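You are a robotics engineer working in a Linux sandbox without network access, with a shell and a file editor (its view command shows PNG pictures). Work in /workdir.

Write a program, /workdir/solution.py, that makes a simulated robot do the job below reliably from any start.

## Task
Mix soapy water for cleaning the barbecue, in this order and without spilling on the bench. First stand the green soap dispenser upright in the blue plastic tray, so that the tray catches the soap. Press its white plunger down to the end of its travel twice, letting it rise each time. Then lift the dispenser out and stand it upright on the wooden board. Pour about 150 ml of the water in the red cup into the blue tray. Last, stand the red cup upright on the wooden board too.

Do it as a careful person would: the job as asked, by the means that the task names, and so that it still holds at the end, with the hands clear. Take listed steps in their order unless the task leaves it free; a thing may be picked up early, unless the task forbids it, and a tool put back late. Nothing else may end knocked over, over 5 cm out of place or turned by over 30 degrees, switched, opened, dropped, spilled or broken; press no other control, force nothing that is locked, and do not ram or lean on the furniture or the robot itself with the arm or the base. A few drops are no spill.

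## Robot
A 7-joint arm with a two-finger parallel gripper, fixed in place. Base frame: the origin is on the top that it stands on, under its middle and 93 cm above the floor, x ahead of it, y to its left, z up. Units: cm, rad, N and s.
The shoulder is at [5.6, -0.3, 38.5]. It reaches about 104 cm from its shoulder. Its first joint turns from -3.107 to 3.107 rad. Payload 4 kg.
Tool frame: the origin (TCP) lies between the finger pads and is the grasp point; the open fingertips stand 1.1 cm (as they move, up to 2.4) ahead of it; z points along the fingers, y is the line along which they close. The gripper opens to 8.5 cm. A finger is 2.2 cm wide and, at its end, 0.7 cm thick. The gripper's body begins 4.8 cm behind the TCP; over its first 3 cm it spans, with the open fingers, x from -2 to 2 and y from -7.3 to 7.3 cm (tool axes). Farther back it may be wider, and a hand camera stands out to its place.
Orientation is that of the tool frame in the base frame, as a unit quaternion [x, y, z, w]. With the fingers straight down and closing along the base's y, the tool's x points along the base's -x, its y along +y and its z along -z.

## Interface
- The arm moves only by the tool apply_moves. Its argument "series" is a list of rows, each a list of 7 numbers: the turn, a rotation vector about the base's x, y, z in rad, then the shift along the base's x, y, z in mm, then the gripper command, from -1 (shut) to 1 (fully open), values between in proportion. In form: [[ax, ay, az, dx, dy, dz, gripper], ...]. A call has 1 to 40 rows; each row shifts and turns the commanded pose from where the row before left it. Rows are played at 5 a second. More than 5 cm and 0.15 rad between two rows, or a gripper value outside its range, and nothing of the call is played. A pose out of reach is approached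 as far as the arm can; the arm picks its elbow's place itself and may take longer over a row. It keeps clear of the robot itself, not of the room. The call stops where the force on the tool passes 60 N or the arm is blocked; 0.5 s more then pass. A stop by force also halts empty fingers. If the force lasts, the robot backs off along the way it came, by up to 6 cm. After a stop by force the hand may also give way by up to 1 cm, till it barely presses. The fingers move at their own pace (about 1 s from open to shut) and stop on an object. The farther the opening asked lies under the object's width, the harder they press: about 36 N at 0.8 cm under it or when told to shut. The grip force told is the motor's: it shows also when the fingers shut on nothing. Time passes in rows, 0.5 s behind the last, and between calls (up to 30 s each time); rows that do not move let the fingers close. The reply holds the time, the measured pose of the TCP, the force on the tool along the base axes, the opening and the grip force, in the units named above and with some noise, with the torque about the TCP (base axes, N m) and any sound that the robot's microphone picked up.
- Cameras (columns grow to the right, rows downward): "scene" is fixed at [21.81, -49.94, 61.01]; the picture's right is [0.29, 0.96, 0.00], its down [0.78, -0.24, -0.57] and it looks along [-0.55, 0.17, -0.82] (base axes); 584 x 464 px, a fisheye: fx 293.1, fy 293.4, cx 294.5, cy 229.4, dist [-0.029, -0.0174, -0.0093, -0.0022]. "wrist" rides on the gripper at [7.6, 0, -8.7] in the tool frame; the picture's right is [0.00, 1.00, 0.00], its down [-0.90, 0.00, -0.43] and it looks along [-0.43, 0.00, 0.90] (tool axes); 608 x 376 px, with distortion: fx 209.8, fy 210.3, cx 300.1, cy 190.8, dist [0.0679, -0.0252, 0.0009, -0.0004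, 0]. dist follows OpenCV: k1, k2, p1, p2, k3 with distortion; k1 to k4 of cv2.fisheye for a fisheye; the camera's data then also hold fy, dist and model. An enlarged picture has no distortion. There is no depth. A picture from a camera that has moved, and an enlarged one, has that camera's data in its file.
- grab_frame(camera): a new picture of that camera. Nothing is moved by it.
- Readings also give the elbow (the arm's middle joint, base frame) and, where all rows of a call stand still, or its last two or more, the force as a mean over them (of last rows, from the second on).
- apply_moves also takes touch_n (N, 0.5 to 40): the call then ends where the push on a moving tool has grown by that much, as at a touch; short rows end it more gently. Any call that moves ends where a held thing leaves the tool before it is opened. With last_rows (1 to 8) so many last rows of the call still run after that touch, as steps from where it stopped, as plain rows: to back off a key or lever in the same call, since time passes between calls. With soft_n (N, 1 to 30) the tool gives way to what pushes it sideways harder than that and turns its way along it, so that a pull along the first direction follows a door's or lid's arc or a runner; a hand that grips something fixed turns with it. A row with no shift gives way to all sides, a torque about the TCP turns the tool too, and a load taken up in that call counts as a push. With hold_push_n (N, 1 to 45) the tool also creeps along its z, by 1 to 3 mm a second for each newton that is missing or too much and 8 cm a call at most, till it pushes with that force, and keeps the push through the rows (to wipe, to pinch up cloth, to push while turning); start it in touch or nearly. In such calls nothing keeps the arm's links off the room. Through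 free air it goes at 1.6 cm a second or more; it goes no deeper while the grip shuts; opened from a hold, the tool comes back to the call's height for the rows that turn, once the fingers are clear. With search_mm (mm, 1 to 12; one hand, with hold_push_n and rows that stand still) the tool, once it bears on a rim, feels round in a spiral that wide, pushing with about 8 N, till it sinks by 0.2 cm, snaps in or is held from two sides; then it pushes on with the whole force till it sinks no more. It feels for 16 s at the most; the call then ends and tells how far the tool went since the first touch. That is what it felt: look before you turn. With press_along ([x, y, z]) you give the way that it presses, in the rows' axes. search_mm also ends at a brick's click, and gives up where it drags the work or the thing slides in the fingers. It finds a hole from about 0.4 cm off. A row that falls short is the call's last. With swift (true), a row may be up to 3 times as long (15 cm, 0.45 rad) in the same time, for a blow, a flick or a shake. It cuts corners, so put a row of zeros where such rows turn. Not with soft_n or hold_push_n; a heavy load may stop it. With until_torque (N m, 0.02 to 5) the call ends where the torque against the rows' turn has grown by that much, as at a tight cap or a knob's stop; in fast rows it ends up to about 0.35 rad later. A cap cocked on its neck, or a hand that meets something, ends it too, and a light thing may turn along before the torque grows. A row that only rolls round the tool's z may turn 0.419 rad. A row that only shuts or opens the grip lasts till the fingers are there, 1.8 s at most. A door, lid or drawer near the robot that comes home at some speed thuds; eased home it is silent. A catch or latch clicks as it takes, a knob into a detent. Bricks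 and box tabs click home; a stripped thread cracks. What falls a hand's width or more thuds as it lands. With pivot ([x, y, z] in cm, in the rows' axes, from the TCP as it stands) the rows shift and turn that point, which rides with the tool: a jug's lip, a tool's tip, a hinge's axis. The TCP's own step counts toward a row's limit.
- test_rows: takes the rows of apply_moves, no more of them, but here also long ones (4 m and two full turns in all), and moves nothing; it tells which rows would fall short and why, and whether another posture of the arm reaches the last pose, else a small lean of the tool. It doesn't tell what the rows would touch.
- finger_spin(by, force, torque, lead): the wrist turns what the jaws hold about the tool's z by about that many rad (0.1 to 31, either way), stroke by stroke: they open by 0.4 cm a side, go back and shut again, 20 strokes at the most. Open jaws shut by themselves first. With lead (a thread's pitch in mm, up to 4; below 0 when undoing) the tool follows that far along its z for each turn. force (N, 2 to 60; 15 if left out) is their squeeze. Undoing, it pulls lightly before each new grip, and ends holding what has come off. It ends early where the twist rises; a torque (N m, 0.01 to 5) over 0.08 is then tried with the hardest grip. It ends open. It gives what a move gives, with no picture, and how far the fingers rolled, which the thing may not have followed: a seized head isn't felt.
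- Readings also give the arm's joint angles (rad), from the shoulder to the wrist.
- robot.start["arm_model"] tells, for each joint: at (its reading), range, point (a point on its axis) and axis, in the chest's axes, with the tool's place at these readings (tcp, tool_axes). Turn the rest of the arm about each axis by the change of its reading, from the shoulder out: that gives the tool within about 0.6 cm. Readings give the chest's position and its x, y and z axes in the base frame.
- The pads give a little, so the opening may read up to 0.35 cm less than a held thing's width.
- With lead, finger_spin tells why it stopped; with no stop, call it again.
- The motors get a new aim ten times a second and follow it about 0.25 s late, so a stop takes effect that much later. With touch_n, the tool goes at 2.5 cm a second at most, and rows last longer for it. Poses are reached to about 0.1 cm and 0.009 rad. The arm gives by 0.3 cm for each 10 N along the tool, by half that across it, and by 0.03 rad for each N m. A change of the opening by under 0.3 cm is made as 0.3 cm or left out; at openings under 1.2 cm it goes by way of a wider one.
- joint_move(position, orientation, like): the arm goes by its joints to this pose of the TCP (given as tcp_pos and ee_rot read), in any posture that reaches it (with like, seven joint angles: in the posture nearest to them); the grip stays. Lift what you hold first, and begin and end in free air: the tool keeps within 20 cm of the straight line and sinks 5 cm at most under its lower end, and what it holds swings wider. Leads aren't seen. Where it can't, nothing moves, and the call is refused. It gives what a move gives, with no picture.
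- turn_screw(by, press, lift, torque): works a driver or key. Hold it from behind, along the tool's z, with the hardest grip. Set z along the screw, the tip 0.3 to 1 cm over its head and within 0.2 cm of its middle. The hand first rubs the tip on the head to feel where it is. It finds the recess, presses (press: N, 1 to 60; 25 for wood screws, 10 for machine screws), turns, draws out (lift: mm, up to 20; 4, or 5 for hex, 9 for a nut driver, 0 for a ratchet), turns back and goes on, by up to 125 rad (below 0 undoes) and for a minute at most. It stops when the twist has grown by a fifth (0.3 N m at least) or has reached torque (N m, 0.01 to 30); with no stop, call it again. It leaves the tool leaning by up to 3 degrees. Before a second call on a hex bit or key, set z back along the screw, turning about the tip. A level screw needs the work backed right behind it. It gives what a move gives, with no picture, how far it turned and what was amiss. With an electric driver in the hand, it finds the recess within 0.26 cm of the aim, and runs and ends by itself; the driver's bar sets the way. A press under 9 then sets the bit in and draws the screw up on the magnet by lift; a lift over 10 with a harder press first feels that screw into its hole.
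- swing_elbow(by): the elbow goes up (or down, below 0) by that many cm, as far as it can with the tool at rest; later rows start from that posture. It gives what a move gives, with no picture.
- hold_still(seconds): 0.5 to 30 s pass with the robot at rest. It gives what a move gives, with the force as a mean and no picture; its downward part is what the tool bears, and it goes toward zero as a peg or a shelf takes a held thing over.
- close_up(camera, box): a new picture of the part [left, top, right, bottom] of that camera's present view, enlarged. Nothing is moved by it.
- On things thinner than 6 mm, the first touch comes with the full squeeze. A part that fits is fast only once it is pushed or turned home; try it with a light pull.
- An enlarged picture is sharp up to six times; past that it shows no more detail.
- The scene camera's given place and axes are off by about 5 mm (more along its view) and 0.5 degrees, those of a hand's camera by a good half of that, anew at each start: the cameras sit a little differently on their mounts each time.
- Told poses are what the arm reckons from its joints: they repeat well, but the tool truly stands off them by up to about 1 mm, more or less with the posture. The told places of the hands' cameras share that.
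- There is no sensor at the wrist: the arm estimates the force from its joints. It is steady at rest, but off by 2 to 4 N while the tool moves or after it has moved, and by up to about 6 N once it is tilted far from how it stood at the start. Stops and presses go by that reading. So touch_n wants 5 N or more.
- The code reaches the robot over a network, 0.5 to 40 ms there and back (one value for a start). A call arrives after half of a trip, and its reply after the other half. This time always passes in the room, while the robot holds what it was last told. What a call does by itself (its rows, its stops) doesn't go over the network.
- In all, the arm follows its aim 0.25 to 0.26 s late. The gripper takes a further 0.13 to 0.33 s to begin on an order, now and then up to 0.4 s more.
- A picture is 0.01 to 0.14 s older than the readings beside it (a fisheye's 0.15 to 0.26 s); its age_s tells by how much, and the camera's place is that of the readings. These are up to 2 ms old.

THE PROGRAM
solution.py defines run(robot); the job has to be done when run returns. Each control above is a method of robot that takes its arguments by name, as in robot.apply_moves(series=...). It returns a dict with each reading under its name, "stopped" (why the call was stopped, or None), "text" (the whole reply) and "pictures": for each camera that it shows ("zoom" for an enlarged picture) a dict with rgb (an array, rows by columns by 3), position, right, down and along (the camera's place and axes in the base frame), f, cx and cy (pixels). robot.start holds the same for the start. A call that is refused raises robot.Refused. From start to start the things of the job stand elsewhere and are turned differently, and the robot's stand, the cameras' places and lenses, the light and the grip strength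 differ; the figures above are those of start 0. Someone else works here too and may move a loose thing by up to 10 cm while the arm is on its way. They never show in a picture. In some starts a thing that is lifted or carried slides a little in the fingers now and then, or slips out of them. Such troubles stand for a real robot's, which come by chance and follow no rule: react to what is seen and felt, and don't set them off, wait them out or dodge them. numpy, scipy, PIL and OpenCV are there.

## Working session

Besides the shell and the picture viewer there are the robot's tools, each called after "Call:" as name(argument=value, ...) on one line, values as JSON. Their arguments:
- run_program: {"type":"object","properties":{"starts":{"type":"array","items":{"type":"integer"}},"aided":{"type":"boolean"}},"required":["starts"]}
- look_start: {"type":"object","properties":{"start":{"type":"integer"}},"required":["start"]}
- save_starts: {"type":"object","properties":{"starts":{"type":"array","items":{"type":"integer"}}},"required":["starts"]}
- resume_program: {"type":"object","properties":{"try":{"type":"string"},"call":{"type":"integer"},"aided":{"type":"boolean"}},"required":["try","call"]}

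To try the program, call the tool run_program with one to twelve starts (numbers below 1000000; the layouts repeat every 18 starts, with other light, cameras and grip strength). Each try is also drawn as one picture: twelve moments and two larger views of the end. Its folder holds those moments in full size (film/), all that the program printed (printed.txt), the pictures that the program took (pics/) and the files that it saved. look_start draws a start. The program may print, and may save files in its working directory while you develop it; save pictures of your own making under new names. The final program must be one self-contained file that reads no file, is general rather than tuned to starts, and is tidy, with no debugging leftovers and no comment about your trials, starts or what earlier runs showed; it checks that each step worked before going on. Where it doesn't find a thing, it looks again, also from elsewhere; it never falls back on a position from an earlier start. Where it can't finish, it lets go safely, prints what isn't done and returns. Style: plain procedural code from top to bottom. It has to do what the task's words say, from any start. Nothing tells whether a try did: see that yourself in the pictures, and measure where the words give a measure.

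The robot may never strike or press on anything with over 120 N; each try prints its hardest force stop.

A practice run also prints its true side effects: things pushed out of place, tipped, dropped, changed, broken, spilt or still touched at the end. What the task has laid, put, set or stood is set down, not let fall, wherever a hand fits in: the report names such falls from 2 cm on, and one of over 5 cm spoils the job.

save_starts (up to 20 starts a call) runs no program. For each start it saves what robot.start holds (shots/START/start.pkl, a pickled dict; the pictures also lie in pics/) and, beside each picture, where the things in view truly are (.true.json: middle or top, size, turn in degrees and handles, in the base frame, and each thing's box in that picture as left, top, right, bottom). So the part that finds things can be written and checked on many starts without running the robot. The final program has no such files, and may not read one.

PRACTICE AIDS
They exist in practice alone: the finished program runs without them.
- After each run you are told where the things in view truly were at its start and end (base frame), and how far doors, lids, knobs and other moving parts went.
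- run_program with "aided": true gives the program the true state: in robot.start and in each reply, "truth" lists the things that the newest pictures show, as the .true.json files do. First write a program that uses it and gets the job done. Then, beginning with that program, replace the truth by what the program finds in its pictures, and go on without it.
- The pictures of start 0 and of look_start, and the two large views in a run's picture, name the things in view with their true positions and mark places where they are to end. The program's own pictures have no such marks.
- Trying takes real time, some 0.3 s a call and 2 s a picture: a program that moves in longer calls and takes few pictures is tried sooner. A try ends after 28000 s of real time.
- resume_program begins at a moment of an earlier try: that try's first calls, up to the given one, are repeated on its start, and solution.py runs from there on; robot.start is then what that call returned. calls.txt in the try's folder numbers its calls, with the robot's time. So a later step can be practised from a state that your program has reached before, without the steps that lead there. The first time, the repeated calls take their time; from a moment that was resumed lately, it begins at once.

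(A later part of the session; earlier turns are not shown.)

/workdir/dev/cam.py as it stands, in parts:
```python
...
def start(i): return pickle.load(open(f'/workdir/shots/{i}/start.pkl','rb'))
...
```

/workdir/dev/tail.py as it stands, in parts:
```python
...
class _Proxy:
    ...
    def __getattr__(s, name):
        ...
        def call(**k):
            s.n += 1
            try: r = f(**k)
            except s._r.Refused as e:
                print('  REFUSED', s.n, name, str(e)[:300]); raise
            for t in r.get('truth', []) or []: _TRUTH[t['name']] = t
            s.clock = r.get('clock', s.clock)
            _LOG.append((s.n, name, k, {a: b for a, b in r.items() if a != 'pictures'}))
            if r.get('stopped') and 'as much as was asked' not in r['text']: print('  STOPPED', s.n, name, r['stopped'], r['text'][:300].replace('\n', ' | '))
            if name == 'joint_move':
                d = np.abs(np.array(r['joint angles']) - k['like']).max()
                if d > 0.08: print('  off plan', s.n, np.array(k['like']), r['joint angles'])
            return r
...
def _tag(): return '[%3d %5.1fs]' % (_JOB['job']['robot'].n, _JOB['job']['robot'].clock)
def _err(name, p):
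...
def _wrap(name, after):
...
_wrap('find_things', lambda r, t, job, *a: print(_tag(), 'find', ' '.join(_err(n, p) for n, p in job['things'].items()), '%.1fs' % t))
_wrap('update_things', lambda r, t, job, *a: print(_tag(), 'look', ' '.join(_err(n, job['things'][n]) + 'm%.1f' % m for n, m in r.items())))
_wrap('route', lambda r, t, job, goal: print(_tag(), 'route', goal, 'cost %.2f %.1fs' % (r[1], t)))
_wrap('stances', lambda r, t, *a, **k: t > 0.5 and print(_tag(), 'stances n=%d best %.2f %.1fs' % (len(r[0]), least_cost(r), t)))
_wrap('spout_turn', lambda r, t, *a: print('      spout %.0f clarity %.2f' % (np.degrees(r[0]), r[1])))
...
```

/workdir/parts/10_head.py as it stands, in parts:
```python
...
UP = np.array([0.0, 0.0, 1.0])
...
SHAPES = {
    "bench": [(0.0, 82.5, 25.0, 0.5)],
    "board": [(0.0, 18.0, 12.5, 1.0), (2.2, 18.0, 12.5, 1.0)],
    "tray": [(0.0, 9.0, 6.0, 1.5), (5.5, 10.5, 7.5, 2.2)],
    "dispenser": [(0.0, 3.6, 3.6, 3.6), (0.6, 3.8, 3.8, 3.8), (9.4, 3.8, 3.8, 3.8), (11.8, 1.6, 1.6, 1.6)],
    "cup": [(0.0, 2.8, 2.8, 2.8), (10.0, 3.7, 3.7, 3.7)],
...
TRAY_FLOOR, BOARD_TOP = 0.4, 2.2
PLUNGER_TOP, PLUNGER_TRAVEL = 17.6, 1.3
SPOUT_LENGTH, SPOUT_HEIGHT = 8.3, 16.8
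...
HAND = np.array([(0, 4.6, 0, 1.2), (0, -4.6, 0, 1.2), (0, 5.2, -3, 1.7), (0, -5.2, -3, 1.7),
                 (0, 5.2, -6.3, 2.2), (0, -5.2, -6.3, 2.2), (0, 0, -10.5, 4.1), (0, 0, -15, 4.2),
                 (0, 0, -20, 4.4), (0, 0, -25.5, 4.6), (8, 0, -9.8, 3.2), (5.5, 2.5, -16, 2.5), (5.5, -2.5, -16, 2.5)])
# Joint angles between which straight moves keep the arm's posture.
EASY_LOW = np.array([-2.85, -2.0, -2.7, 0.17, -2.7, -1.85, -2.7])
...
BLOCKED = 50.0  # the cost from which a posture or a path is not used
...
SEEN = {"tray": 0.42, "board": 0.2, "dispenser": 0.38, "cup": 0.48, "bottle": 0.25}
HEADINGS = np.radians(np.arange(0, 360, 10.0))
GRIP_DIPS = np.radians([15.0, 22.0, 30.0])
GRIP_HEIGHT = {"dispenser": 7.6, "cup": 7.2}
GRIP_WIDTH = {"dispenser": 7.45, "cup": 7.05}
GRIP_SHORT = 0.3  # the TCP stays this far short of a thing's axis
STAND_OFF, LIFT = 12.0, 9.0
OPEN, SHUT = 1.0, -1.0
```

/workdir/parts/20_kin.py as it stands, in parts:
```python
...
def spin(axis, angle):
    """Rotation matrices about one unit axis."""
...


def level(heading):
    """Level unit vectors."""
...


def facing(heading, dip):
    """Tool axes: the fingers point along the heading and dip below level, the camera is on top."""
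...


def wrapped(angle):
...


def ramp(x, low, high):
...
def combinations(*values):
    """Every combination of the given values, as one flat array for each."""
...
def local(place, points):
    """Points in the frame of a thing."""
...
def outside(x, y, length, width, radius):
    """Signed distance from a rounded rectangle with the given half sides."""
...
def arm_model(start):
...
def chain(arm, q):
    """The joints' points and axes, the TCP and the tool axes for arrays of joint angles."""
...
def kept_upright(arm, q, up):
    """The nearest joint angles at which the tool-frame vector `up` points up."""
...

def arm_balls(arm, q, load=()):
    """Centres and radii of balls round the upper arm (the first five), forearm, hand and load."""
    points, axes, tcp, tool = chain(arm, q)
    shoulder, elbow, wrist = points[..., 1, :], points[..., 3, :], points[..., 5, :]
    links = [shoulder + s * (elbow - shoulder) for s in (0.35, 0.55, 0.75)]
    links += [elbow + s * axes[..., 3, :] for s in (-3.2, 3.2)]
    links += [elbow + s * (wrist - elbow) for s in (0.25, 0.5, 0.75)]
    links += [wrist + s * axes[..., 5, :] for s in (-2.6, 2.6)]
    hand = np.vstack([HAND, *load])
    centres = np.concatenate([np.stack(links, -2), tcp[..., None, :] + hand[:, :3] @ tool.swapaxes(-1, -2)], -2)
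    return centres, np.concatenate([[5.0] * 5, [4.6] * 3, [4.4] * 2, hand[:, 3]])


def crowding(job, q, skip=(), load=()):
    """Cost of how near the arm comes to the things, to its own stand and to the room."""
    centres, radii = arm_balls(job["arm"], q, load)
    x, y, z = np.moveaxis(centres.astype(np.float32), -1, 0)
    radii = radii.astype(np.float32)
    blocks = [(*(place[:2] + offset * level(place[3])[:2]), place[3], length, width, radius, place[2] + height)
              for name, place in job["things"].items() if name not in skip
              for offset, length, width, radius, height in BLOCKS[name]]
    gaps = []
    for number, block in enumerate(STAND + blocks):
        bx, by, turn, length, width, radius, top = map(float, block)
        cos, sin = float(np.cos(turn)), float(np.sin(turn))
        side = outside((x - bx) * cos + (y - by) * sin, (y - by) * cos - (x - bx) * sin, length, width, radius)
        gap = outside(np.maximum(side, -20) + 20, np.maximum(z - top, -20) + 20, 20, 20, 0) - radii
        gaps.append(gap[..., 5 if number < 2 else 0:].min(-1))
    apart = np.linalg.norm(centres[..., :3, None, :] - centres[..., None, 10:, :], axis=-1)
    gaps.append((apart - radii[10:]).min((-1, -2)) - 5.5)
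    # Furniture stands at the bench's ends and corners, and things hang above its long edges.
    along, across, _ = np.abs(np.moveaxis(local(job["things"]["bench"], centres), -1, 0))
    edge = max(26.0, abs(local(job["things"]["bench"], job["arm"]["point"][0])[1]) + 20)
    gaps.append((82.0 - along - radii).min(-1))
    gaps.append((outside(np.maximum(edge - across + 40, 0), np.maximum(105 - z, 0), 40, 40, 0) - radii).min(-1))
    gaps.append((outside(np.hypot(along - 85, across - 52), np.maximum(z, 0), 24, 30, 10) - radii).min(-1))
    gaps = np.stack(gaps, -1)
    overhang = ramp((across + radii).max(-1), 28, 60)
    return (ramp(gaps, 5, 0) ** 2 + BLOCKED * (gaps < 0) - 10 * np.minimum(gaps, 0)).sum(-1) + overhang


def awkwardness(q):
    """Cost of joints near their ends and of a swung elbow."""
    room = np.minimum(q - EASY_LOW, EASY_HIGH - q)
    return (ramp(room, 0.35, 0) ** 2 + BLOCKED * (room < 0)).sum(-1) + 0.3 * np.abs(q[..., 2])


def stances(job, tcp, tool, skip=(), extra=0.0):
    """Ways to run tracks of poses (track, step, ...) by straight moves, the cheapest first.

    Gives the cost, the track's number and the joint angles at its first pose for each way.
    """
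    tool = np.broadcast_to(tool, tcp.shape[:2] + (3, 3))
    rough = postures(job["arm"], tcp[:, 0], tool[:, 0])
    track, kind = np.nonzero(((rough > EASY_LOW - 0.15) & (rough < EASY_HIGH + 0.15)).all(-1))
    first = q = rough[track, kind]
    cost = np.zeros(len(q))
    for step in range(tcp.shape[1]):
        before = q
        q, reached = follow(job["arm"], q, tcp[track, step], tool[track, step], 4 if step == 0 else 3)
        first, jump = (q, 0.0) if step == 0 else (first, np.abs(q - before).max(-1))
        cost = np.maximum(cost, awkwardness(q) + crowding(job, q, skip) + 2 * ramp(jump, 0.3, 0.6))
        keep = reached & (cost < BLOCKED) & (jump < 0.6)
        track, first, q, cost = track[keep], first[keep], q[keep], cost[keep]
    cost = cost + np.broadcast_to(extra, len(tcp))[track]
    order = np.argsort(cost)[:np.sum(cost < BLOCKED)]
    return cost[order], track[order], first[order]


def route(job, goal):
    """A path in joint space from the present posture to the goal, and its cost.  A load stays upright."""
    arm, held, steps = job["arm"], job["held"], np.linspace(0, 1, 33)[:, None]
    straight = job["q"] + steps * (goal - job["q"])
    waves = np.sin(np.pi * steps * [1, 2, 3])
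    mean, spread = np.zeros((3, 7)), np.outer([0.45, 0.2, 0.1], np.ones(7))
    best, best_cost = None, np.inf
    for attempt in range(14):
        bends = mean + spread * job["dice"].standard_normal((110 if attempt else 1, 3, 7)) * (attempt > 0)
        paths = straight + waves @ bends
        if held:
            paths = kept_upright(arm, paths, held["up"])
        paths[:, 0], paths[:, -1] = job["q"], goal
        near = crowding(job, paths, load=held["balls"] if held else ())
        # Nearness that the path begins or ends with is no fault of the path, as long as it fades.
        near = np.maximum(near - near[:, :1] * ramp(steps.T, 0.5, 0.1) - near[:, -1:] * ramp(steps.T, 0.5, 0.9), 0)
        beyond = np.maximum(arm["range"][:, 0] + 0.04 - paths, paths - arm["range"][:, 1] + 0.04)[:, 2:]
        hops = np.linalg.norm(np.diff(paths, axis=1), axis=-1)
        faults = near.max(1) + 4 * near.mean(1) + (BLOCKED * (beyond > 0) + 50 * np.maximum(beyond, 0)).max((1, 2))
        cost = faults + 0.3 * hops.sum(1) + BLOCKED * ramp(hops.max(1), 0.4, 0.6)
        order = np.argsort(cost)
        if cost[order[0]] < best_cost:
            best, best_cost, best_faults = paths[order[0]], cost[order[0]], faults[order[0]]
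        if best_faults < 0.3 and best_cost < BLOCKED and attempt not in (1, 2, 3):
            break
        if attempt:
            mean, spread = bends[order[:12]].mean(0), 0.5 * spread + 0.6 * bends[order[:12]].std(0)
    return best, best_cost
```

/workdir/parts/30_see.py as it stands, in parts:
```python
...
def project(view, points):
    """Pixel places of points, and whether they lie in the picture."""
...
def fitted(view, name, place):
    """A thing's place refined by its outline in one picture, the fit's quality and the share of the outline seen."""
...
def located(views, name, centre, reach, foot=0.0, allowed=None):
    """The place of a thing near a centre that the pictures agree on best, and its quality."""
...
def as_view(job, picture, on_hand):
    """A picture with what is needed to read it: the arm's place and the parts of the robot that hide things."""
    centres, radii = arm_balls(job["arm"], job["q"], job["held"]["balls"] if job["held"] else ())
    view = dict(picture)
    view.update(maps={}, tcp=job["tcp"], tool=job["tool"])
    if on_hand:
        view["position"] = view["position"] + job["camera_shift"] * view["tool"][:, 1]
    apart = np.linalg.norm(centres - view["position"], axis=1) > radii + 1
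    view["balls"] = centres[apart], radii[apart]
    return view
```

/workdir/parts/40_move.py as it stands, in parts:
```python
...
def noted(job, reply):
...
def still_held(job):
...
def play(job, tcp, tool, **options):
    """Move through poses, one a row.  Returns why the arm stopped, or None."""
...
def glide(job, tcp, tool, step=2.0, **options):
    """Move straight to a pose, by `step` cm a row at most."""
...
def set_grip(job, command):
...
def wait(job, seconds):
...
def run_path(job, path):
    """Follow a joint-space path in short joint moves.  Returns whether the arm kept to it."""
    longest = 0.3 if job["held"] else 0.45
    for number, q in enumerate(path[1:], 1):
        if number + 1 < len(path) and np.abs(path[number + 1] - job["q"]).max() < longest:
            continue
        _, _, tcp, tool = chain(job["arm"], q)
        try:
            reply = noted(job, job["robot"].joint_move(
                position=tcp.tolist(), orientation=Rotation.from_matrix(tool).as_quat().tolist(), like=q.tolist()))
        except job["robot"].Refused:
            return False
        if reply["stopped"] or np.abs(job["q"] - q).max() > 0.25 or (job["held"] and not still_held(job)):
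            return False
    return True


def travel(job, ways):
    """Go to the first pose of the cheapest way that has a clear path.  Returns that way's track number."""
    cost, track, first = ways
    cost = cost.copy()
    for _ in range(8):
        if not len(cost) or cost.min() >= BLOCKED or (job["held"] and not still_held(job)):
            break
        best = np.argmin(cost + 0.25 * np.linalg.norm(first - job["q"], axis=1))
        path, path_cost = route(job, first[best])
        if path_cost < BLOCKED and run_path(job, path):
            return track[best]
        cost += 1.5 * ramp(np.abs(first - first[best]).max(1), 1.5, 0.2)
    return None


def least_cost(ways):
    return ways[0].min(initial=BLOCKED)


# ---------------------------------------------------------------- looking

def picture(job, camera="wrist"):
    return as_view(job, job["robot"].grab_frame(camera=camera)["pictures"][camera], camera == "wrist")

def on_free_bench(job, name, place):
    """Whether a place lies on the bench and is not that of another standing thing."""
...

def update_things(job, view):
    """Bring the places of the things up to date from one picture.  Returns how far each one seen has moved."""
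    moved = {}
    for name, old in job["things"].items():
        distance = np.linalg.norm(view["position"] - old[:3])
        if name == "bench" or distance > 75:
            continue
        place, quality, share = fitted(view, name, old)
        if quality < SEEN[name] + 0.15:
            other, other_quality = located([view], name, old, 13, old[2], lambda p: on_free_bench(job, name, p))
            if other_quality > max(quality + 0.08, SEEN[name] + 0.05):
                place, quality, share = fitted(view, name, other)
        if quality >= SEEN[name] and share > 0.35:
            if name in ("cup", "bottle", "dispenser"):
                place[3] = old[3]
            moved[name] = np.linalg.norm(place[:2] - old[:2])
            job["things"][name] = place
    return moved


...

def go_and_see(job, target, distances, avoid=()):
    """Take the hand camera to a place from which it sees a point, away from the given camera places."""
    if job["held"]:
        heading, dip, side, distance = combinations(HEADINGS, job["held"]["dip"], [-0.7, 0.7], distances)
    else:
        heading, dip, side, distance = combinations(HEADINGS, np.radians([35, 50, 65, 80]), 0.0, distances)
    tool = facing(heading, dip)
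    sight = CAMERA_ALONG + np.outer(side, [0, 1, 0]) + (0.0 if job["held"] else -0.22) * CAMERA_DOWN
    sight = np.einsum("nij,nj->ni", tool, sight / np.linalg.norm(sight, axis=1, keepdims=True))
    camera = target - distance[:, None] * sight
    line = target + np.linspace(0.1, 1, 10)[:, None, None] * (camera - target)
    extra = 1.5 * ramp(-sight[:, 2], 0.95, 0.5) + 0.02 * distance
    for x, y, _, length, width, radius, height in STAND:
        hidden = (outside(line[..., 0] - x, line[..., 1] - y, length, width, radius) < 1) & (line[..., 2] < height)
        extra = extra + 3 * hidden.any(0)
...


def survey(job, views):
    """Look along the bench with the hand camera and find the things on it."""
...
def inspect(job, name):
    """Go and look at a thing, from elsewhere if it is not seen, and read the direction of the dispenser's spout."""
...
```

View /tmp/m.png

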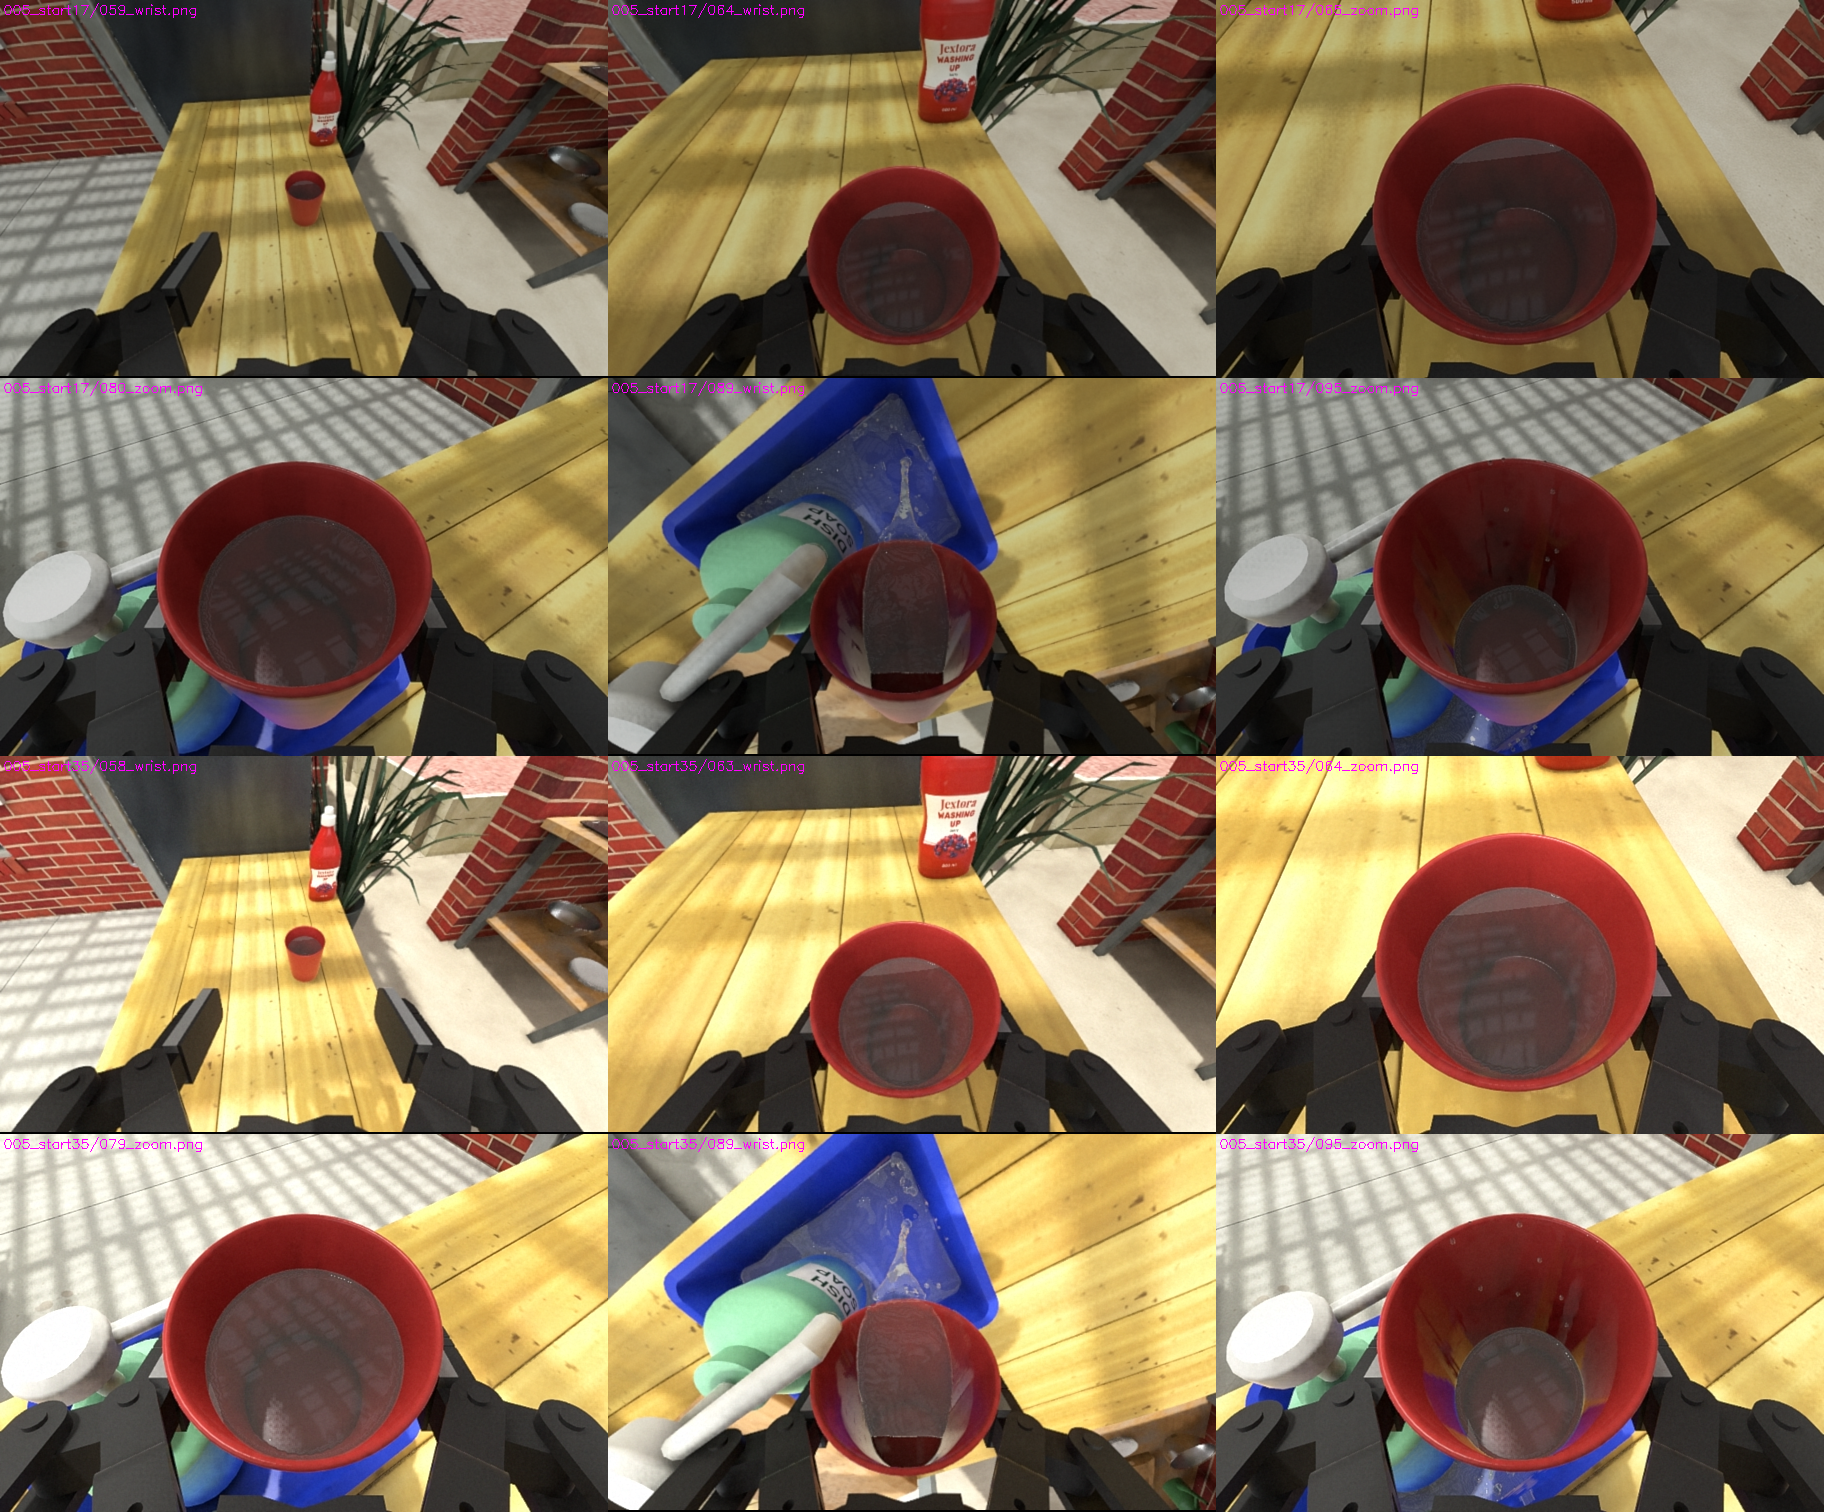

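```bash
cd /workdir && python - <<'E'
import re
p='parts/20_kin.py'; s=open(p).read()
old=s[s.index("    # Furniture stands at the bench's ends"):s.index("def awkwardness")]
new='''    # Furniture stands at the bench's ends and corners, and nets hang above its edge away from the robot.
    bench = job["things"]["bench"]
    along, across, _ = np.moveaxis(local(bench, centres), -1, 0)
    robot_across = local(bench, job["arm"]["point"][0])[1]
    outward = np.abs(across) if abs(robot_across) < 5 else -np.sign(robot_across) * across
    for room in (82.0 - np.abs(along), 93.0 - z, outside(outward - 22.5, z - 167, 4.5, 100, 2),
                 outside(np.hypot(np.abs(along) - 85, outward - 52), np.maximum(z, 0), 24, 30, 10)):
        gaps.append((room - radii).min(-1))
    gaps = np.stack(gaps, -1)
    overhang = ramp((np.abs(across) + radii).max(-1), 28, 60)
    return (ramp(gaps, 5, 0) ** 2 + BLOCKED * (gaps < 0) - 10 * np.minimum(gaps, 0)).sum(-1) + overhang


'''
s=s.replace(old,new)
s=s.replace('def crowding(job, q, skip=(), load=()):','def crowding(job, q, skip=()):')
s=s.replace('centres, radii = arm_balls(job["arm"], q, load)\n    x, y, z','centres, radii = arm_balls(job, q)\n    x, y, z')
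s=s.replace('def arm_balls(arm, q, load=()):','def arm_balls(job, q):').replace('''    points, axes, tcp, tool = chain(arm, q)
    shoulder''','''    points, axes, tcp, tool = chain(job["arm"], q)
    shoulder''').replace('hand = np.vstack([HAND, *load])','hand = np.vstack([HAND, job["held"]["balls"]]) if job["held"] else HAND')
old=s[s.index("def route("):]
new='''def judged_paths(job, goals, bends):
    """Joint-space paths from the present posture to goals, their faults and their costs.  A load stays upright."""
    arm, steps = job["arm"], np.linspace(0, 1, 33)[:, None]
    paths = job["q"] + steps * (goals[:, None] - job["q"]) + np.sin(np.pi * steps * [1, 2, 3]) @ bends
    if job["held"]:
        paths = kept_upright(arm, paths, job["held"]["up"])
    paths[:, 0], paths[:, -1] = job["q"], goals
    near = crowding(job, paths)
    # Nearness that the path begins or ends with is no fault of the path, as long as it fades.
    near = np.maximum(near - near[:, :1] * ramp(steps.T, 0.5, 0.1) - near[:, -1:] * ramp(steps.T, 0.5, 0.9), 0)
    beyond = np.maximum(arm["range"][:, 0] + 0.04 - paths, paths - arm["range"][:, 1] + 0.04)[:, 2:]
    hops = np.linalg.norm(np.diff(paths, axis=1), axis=-1)
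    faults = near.max(1) + 4 * near.mean(1) + (BLOCKED * (beyond > 0) + 50 * np.maximum(beyond, 0)).max((1, 2))
    faults += BLOCKED * ramp(hops.max(1), 0.4, 0.6)
    return paths, faults, faults + 0.3 * hops.sum(1)


def route(job, goal):
    """The best path to a goal that a search among bent paths finds, and its faults."""
    mean, spread = np.zeros((3, 7)), np.outer([0.45, 0.2, 0.1], np.ones(7))
    best, best_faults, best_cost = None, np.inf, np.inf
    for attempt in range(14):
        bends = mean + spread * job["dice"].standard_normal((110, 3, 7)) if attempt else mean[None]
        paths, faults, cost = judged_paths(job, goal[None], bends)
        order = np.argsort(cost)
        if cost[order[0]] < best_cost:
            best, best_faults, best_cost = paths[order[0]], faults[order[0]], cost[order[0]]
        if best_faults < 0.3 and attempt not in (1, 2, 3):
            break
        if attempt:
            mean, spread = bends[order[:12]].mean(0), 0.5 * spread + 0.6 * bends[order[:12]].std(0)
    return best, best_faults
'''
s=s.replace(old,new); open(p,'w').write(s)

p='parts/30_see.py'; s=open(p).read()
s=s.replace('arm_balls(job["arm"], job["q"], job["held"]["balls"] if job["held"] else ())','arm_balls(job, job["q"])')
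open(p,'w').write(s)

p='parts/40_move.py'; s=open(p).read()
s=s.replace('np.abs(job["q"] - q).max() > 0.25','np.abs(job["q"] - q).max() > 0.35')
old=s[s.index("def travel("):s.index("def least_cost")]
new='''def travel(job, ways):
    """Go to the first pose of the cheapest way that has a clear path.  Returns that way's track number, or None."""
    cost, track, first = ways
    cost = cost.copy()
    for _ in range(6):
        if not len(cost) or (job["held"] and not still_held(job)):
            break
        near = np.argsort(cost + 0.3 * np.linalg.norm(first - job["q"], axis=1))[:150]
        _, faults, direct = judged_paths(job, first[near], np.zeros((3, 7)))
        rating, found = cost[near] + direct - faults + np.minimum(faults, 1.5 + 0.01 * faults), []
        while len(found) < 4 and not any(fault < 0.8 for _, fault, _, _ in found):
            best = near[rating.argmin()]
            path, fault = route(job, first[best])
            found.append((cost[best] + fault, fault, best, path))
            penalty = 1.5 * ramp(np.abs(first - first[best]).max(1), 1.5, 0.2)
            cost, rating = cost + penalty, rating + penalty[near]
        _, fault, best, path = min(found, key=lambda option: option[0])
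        if fault < BLOCKED and run_path(job, path):
            return track[best]
    return None


'''
s=s.replace(old,new)
old=s[s.index("def least_cost"):s.index("# ---------------------------------------------------------------- looking")]
new='''def least_costs(ways, count):
    """The cost of the cheapest way in each of `count` equally long runs of tracks."""
    cost, track, _, total = ways
    least = np.full(count, BLOCKED)
    np.minimum.at(least, track * count // total, cost)
    return least


'''
s=s.replace(old,new).replace('cost, track, first = ways','cost, track, first, _ = ways')
old=s[s.index("def update_things"):s.index("def go_and_see")]
new='''def update_things(job, view, wanted):
    """Note what one picture shows of the wanted thing, and of others that have been moved.

    Returns how far the wanted thing is from its last known place, or None if it is not seen.
    """
    shift = None
    for name, old in job["things"].items():
        if name == "bench" or np.linalg.norm(view["position"] - old[:3]) > 75:
            continue
        place, quality, share = fitted(view, name, old)
        if quality < SEEN[name] + 0.15:
            other, other_quality = located([view], name, old, 13, old[2], lambda p: on_free_bench(job, name, p))
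            if other_quality > max(quality + 0.08, SEEN[name] + 0.05):
                place, quality, share = fitted(view, name, other)
        moved = np.linalg.norm(place[:2] - old[:2])
        if name == wanted and quality >= SEEN[name] and share > 0.35:
            job["things"][name], shift = place, moved
        elif moved > 3 and quality >= SEEN[name] + 0.1 and share > 0.6:
            job["things"][name] = place
        if name == "dispenser":
            job["things"][name][3] = old[3]
    return shift


def settled_look(job, name):
    """Look until a thing is seen at rest.  Returns how far it is from where it was thought to be, or None."""
    before = job["things"][name].copy()
    for _ in range(6):
        job["view"] = picture(job)
        moved = update_things(job, job["view"], name)
        if moved is None:
            return None
        if moved < 0.5:
            return np.linalg.norm(job["things"][name][:2] - before[:2])
        wait(job, 0.6)
    return None


'''
s=s.replace(old,new)
open(p,'w').write(s)
p='parts/20_kin.py'; s=open(p).read()
s=s.replace("return cost[order], track[order], first[order]","return cost[order], track[order], first[order], len(tcp)")
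s=s.replace("Gives the cost, the track's number and the joint angles at its first pose for each way.","Gives each way's cost, its track's number and the joint angles at its first pose, and the number of tracks.")
open(p,'w').write(s)
E
cat > parts/50_task.py <<'E'


# ---------------------------------------------------------------- taking and setting down

def grip_track(name, foot, heading, dip):
    """Poses from the stand-off in to the grip on a standing thing, and from there straight up."""
    tool = facing(heading, dip)[..., None, :, :]
    grip = foot + GRIP_HEIGHT[name] * UP - GRIP_SHORT * level(heading)
    back, up = np.array([[1, 0.6, 0.3, 0, 0, 0], [0, 0, 0, 0, 0.5, 1]])[..., None]
    return grip[..., None, :] - STAND_OFF * back * tool[..., 2] + LIFT * up * UP, tool


def as_load(job, name, heading, dip):
    """What is to be known of a thing that has just been gripped, in the tool frame."""
    place = job["things"][name]
    balls = np.array(LOADS[name])
    balls[:, :3] = (balls[:, :3] @ spin(UP, place[3]).T + place[:3] - job["tcp"]) @ job["tool"]
    return {"name": name, "dip": dip, "turn": place[3] - heading, "up": UP @ job["tool"], "balls": balls,
            "foot": (place[:3] - job["tcp"]) @ job["tool"]}


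def let_go(job):
    """Open the fingers, note where the held thing stands and draw back from it."""
    held, job["held"] = job["held"], None
    if held:
        heading = np.arctan2(job["tool"][1, 2], job["tool"][0, 2])
        job["things"][held["name"]] = np.append(job["tcp"] + job["tool"] @ held["foot"], heading + held["turn"])
    set_grip(job, OPEN)
    glide(job, job["tcp"] - STAND_OFF * job["tool"][:, 2], job["tool"], 1.5)


def close_in(job, name, heading, dip):
    """From the stand-off, look at a thing, close in on it and grip it.  Returns whether it is in the fingers."""
    for step in (1, 3):
        moved = settled_look(job, name)
        if moved is None or moved > 1.8:
            return False
        tcp, tool = grip_track(name, job["things"][name][:3], heading, dip)
        if glide(job, tcp[step], tool[0], 0.5, touch_n=6):
            return False
    set_grip(job, 2 * (GRIP_WIDTH[name] - 1.5) / 8.5 - 1)
    return abs(job["width"] - GRIP_WIDTH[name]) < 0.6


def take(job, name, outlook):
    """Pick a thing up, with a grip that suits what comes next: `outlook` rates grips by turn and dip."""
    for _ in range(5):
        if not inspect(job, name):
            raise RuntimeError(f"did not see the {name} standing")
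        place = job["things"][name]
        dip, heading = combinations(GRIP_DIPS, HEADINGS)
        extra = outlook(job, place[3] - heading, dip)
        if name == "dispenser":
            away = np.abs(wrapped(place[3] - heading))
            extra = extra + ramp(away, 1.6, 2.2) + BLOCKED * (away > 2.2) + ramp(dip, 0.4, 0.6)
        skip = (name, "tray") if place[2] > 0 else (name,)
        track = travel(job, stances(job, *grip_track(name, place[:3], heading, dip), skip, extra))
        if track is None:
            raise RuntimeError(f"found no way to the {name}")
        stand_off = job["tcp"]
        if not close_in(job, name, heading[track], dip[track]):
            set_grip(job, OPEN)
            glide(job, job["tcp"] + ((stand_off - job["tcp"]) @ job["tool"][:, 2]) * job["tool"][:, 2], job["tool"])
            continue
        job["held"] = as_load(job, name, heading[track], dip[track])
        if name == "cup":
            look_into_cup(job)
        grip = job["tcp"]
        stopped = glide(job, grip + 3 * UP, job["tool"], 0.5) or glide(job, grip + LIFT * UP, job["tool"], 1.0)
        if not stopped and still_held(job):
            del job["things"][name]
            return
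        job["held"] = None
        let_go(job)
    raise RuntimeError(f"could not keep hold of the {name}")


def lower(job, tcp, tool):
    """Lower the held thing till it stands, with the tool at about the given place.  Returns whether it does."""
    if glide(job, tcp + 3.0 * UP, tool, 0.5, touch_n=8) and job["tcp"][2] > tcp[2] + 3.2:
        return False
    for _ in range(5):
        before = job["tcp"][2]
        if not glide(job, tcp - 1.0 * UP, tool, 0.25, touch_n=6) or not still_held(job):
            return False
        if job["tcp"][2] < tcp[2] + 0.3 or before - job["tcp"][2] < 0.3:
            return True
    return False


def set_down(job, support, options):
    """Stand the held thing on a support, at the best of the feet and headings that `options` gives for it."""
    name, dip = job["held"]["name"], job["held"]["dip"]
    for _ in range(4):
        if not inspect(job, support):
            break
        foot, heading, extra = options(job)
        tcp, tool = grip_track(name, foot, heading, dip)
        track = travel(job, stances(job, tcp[:, ::-1], tool, ("bench", support), extra))
        if track is None:
            break
        if lower(job, tcp[track, 3], tool[track, 0]):
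            let_go(job)
            job["things"][name][2] = foot[track, 2]
            return
        if not still_held(job):
            break
        glide(job, tcp[track, -1], tool[track, 0], 1.0)
    raise RuntimeError(f"could not set the {name} down on the {support}")


def stands_on(job, name, support):
    """Whether a thing is seen upright and well within its support; in the tray, with its spout over it too."""
    if (settled_look(job, name) is None and not inspect(job, name)) or not inspect(job, support):
        raise RuntimeError(f"did not see the {name} standing on the {support}")
    place, under = job["things"][name], job["things"][support]
    margins = [(place[:3], 3.0)] + [(place[:3] + SPOUT_LENGTH * level(place[3]), 0.7)] * (support == "tray")
    return all(outside(*local(under, point)[:2], *SHAPES[support][0][1:]) < -margin for point, margin in margins)


def move_to(job, name, support, outlook, options):
    """See to it that a thing stands on a support."""
    for _ in range(3):
        if not job["held"]:
            take(job, name, outlook)
        set_down(job, support, options)
        if stands_on(job, name, support):
            return
    raise RuntimeError(f"the {name} did not stay on the {support}")


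# ---------------------------------------------------------------- where to set down

def tray_options(job, turn=None):
    """Feet, headings and costs for standing the dispenser in the tray, its spout over the tray's longer part."""
    tray = job["things"]["tray"]
    turn, axis, askew = combinations(job["held"]["turn"] if turn is None else turn, tray[3] + np.array([0, np.pi]),
                                     np.radians([-40, -28, -14, 0, 14, 28, 40]))
    foot = tray[:3] + TRAY_FLOOR * UP - 3.2 * level(axis) - 1.2 * np.sin(askew)[:, None] * level(axis + np.pi / 2)
    return foot, axis + askew - turn, 4 * askew ** 2


def tray_outlook(job, turn, dip):
    foot, heading, extra = tray_options(job, turn)
    tracks = grip_track("dispenser", foot, heading, np.repeat(dip, len(foot) // len(dip)))
    return least_costs(stances(job, *tracks, ("dispenser", "tray"), extra), len(dip))


def board_spots(job):
    """Spots well within the board where it lies on the bench, and their costs."""
    board, bench = job["things"]["board"], job["things"]["bench"]
    x, y = combinations([-11.0, -5.5, 0.0, 5.5, 11.0], [-5.5, 0.0, 5.5])
    spots = board[:3] + BOARD_TOP * UP + np.outer(x, level(board[3])) + np.outer(y, level(board[3] + np.pi / 2))
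    edge = outside(*local(bench, spots)[:, :2].T, *SHAPES["bench"][0][1:])
    return spots, 0.3 * (x / 11) ** 2 + 0.4 * (y / 5.5) ** 2 + 2 * ramp(edge, -9, -3) + BLOCKED * (edge > -3)


def board_options(job, headings=HEADINGS):
    spots, cost = board_spots(job)
    spot, heading = combinations(np.arange(len(spots)), headings)
    return spots[spot], heading, cost[spot]


def board_costs(job, name, skip=()):
    """The cost of standing a thing on the board, for each dip of the grip."""
    foot, heading, extra = board_options(job, HEADINGS[::2])
    option, dip = np.tile(np.arange(len(foot)), len(GRIP_DIPS)), np.repeat(GRIP_DIPS, len(foot))
    tracks = grip_track(name, foot[option], heading[option], dip)
    return least_costs(stances(job, *tracks, (name, "board", *skip), extra[option]), len(GRIP_DIPS))


def dispenser_outlook(job, turn, dip):
    return np.interp(dip, GRIP_DIPS, board_costs(job, "dispenser"))


def dispenser_options(job):
    """Places on the board for the dispenser, dearer the more they stand in the way of the cup."""
    spots, cost = board_spots(job)
    foot, heading, extra = board_options(job, HEADINGS[::2])
    tcp, tool = grip_track("cup", foot, heading, GRIP_DIPS[1])
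    rating, track, _, _ = stances(dict(job, held=None), tcp, tool, ("cup", "board"), extra)
    hand = np.concatenate([foot[track, None], tcp[track, 3, None] - [[8], [16], [24]] * tool[track, :, :, 2]], 1)
    room = np.linalg.norm(hand[None, ..., :2] - spots[:, None, None, :2], axis=-1).min(-1)
    hindrance = (rating + 2 * ramp(room, 19, 13) + 10 * ramp(room, 13, 9)).min(1, initial=BLOCKED / 2)
    foot, heading, extra = board_options(job)
    return foot, heading, extra + np.repeat(hindrance, len(HEADINGS))


def cup_outlook(job, turn, dip):
    return np.interp(dip, GRIP_DIPS, board_costs(job, "cup") + pour_costs(job))


# ---------------------------------------------------------------- pumping

def press_track(job, heading, dip, heights):
    """Poses that hold the lower edge of the shut fingertips at heights over the middle of the plunger."""
    tool = facing(heading, dip)[..., None, :, :]
    top = job["things"]["dispenser"][:3] + PLUNGER_TOP * UP
    return top + np.outer(heights, UP) - tool @ FINGERTIP, tool


def stroke(job, heading, dip):
    """Press the plunger till it sinks no more, then let it rise.  Returns whether it went its whole travel."""
    (above, top, pressed), (tool,) = press_track(job, heading, dip, [3.0, 0.0, -PLUNGER_TRAVEL])
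    glide(job, above, tool, 1.0)
    wait(job, 0.5)
    rest, at_end = job["force"][2], False
    if not glide(job, pressed, tool, 0.3):
        for _ in range(14):
            before = job["tcp"][2]
            noted(job, job["robot"].apply_moves(series=[[0, 0, 0, 0, 0, dz, job["grip"]] for dz in (-2, 0, 0)]))
            push, depth = job["force"][2] - rest, top[2] - job["tcp"][2]
            at_end = push > 16 and before - job["tcp"][2] < 0.06 and abs(depth - PLUNGER_TRAVEL) < 0.6
            if at_end or push > 30 or depth > PLUNGER_TRAVEL + 0.8:
                break
    glide(job, above, tool, 0.5)
    wait(job, 2.0)
    return at_end


def pump(job):
    """Press the plunger down to the end of its travel twice."""
    strokes = 0
    for _ in range(4):
        heading, dip = combinations(HEADINGS, np.radians([55.0, 70.0, 85.0]))
        tcp, tool = press_track(job, heading, dip, [12.0, 6.0, 0.0, -2.0])
        track = travel(job, stances(job, tcp, tool, ("dispenser",), ramp(dip, 1.5, 0.9)))
        if track is None:
            break
        moved = settled_look(job, "dispenser")
        if moved is None or moved > 1.8:
            move_to(job, "dispenser", "tray", tray_outlook, tray_options)
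            continue
        set_grip(job, SHUT)
        while strokes < 2 and stroke(job, heading[track], dip[track]):
            strokes += 1
        glide(job, tcp[track, 0], tool[track, 0])
        set_grip(job, OPEN)
        if strokes == 2:
            return
    raise RuntimeError(f"pressed the plunger {strokes} of 2 times")
E
cat > parts/60_pour.py <<'E'


# ---------------------------------------------------------------- pouring

def look_into_cup(job):
    view = picture(job)
    u, v, _ = project(view, job["tcp"] + job["tool"] @ (job["held"]["foot"] + 9 * job["held"]["up"]))
    box = [max(int(u) - 130, 0), max(int(v) - 110, 0), int(u) + 130, min(int(v) + 110, view["rgb"].shape[0])]
    return as_view(job, job["robot"].close_up(camera="wrist", box=box)["pictures"]["zoom"], True)


def pour_track(job, heading, dip, tilts, lip):
    """Poses that tip the cup forward about its lip (given in the tool frame), low over the middle of the tray."""
    tool = facing(heading[..., None], dip[..., None] + tilts)
    over = job["things"]["tray"][:3] - 1.5 * level(heading)[..., None, :] + np.outer(8 + 10 * np.cos(tilts), UP)
    return over - (tool @ lip[..., None, :, None])[..., 0], tool


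def pour_ways(job, dips):
    dip, heading = combinations(dips, HEADINGS)
    lip = np.array([GRIP_SHORT + 3.6, 0, 10 - GRIP_HEIGHT["cup"]]) @ facing(0.0, dip)
    tcp, tool = pour_track(job, heading, dip, np.linspace(0, 1.4, 8), lip)
    crosswise = np.abs(np.sin(heading - job["things"]["tray"][3]))
    return stances(job, tcp, tool, ("cup", "tray"), 0.4 * crosswise)


def pour_costs(job):
    return least_costs(pour_ways(job, GRIP_DIPS), len(GRIP_DIPS))


def pour(job):
    held = job["held"]
    if not inspect(job, "tray"):
        raise RuntimeError("did not see the tray")
    track = travel(job, pour_ways(job, held["dip"]))
    if track is None:
        raise RuntimeError("found no way to pour")
    look_into_cup(job)
    lip = np.array([GRIP_SHORT + 3.6, 0, 10 - GRIP_HEIGHT["cup"]]) @ facing(0.0, held["dip"])
    tcp, tool = pour_track(job, HEADINGS[track], held["dip"], np.linspace(0, np.radians(65), 30), lip)
    play(job, tcp, tool)
    wait(job, 3.0)
    play(job, tcp[::-2], tool[::-2])
    glide(job, tcp[0], tool[0])
    wait(job, 1.0)
    look_into_cup(job)
E
cat > parts/90_run.py <<'E'


# ---------------------------------------------------------------- the job

def run(robot):
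    job = {"robot": robot, "arm": arm_model(robot.start), "things": {}, "held": None, "grip": OPEN,
           "camera_shift": 0.0, "dice": np.random.default_rng(0)}
    noted(job, robot.start)
    pictures = robot.start["pictures"]
    survey(job, [as_view(job, pictures["scene"], False), as_view(job, pictures["wrist"], True)])
    move_to(job, "dispenser", "tray", tray_outlook, tray_options)
    pump(job)
    move_to(job, "dispenser", "board", dispenser_outlook, dispenser_options)
    take(job, "cup", cup_outlook)
    pour(job)
    move_to(job, "cup", "board", cup_outlook, board_options)
E
python - <<'E'
p='/workdir/parts/10_head.py'; s=open(p).read()
s=s.replace('''# Joint angles between''','''FINGERTIP = np.array([-1.1, 0.0, 2.3])  # the lower edge of the shut fingers' ends
# A carried thing as balls in its own frame.
LOADS = {
    "dispenser": [(2, 0, 2, 2.4), (-2, 0, 2, 2.4), (0, 2, 2, 2.4), (0, -2, 2, 2.4), (0, 0, 7.5, 4.3), (0, 0, 12.5, 2.4),
                  (0, 0, 16.5, 2.2), (4, 0, 16.8, 1.6), (7.3, 0, 16.8, 1.6)],
    "cup": [(0, 0, 2.5, 3.6), (0, 0, 8.5, 4.2)],
}
# Joint angles between''')
open(p,'w').write(s)
p='/workdir/dev/tail.py'; s=open(p).read()
s=s.replace('''_wrap('update_things', lambda r, t, job, *a: print(_tag(), 'look', ' '.join(_err(n, job['things'][n]) + 'm%.1f' % m for n, m in r.items())))''',
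'''def _looked(r, t, job, view, wanted):
    old = _VIEWS[-1]['things']; _VIEWS[-1]['wanted'] = wanted
    q = fitted(view, wanted, job['things'][wanted])
    print(_tag(), 'look', _err(wanted, job['things'][wanted]), 'q%.2f s%.2f' % q[1:], 'UNSEEN' if r is None else 'm%.1f' % r,
          ' '.join('MOVED ' + _err(n, p) for n, p in job['things'].items() if n != wanted and np.abs(p - old[n]).max() > 0.01))
_wrap('update_things', _looked)
for _n in ('take', 'set_down', 'lower', 'stands_on', 'stroke', 'close_in', 'pour', 'pump', 'travel'):
    _wrap(_n, lambda r, t, job, *a, _n=_n, **k: print(_tag(), _n, [x for x in a if isinstance(x, str)], '->', r, 'tcp', job['tcp'], 'w', job['width'], 'q', job['q'], '%.1fs' % t))''')
s=s.replace("print(_tag(), 'stances n=%d best %.2f %.1fs' % (len(r[0]), least_cost(r), t)))","print(_tag(), 'stances n=%d best %.2f %.1fs' % (len(r[0]), r[0].min(initial=50), t)))")
s=s.replace("_wrap('route', lambda r, t, job, goal: print(","_wrap('route', lambda r, t, job, goal: r[1] > 0.8 and print(")
s=s.replace("if d > 0.08: print('  off plan'","if d > 0.25: print('  off plan'")
open(p,'w').write(s)
E
rm parts/90_surveyonly.py; cat > build.sh <<'E'
#!/bin/bash
cd /workdir; cat parts/*.py "$@" > solution.py; python -c "import ast;ast.parse(open('solution.py').read())"; wc -l solution.py
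E
chmod +x build.sh; ./build.sh dev/tail.py
```

```text
1068 solution.py
```

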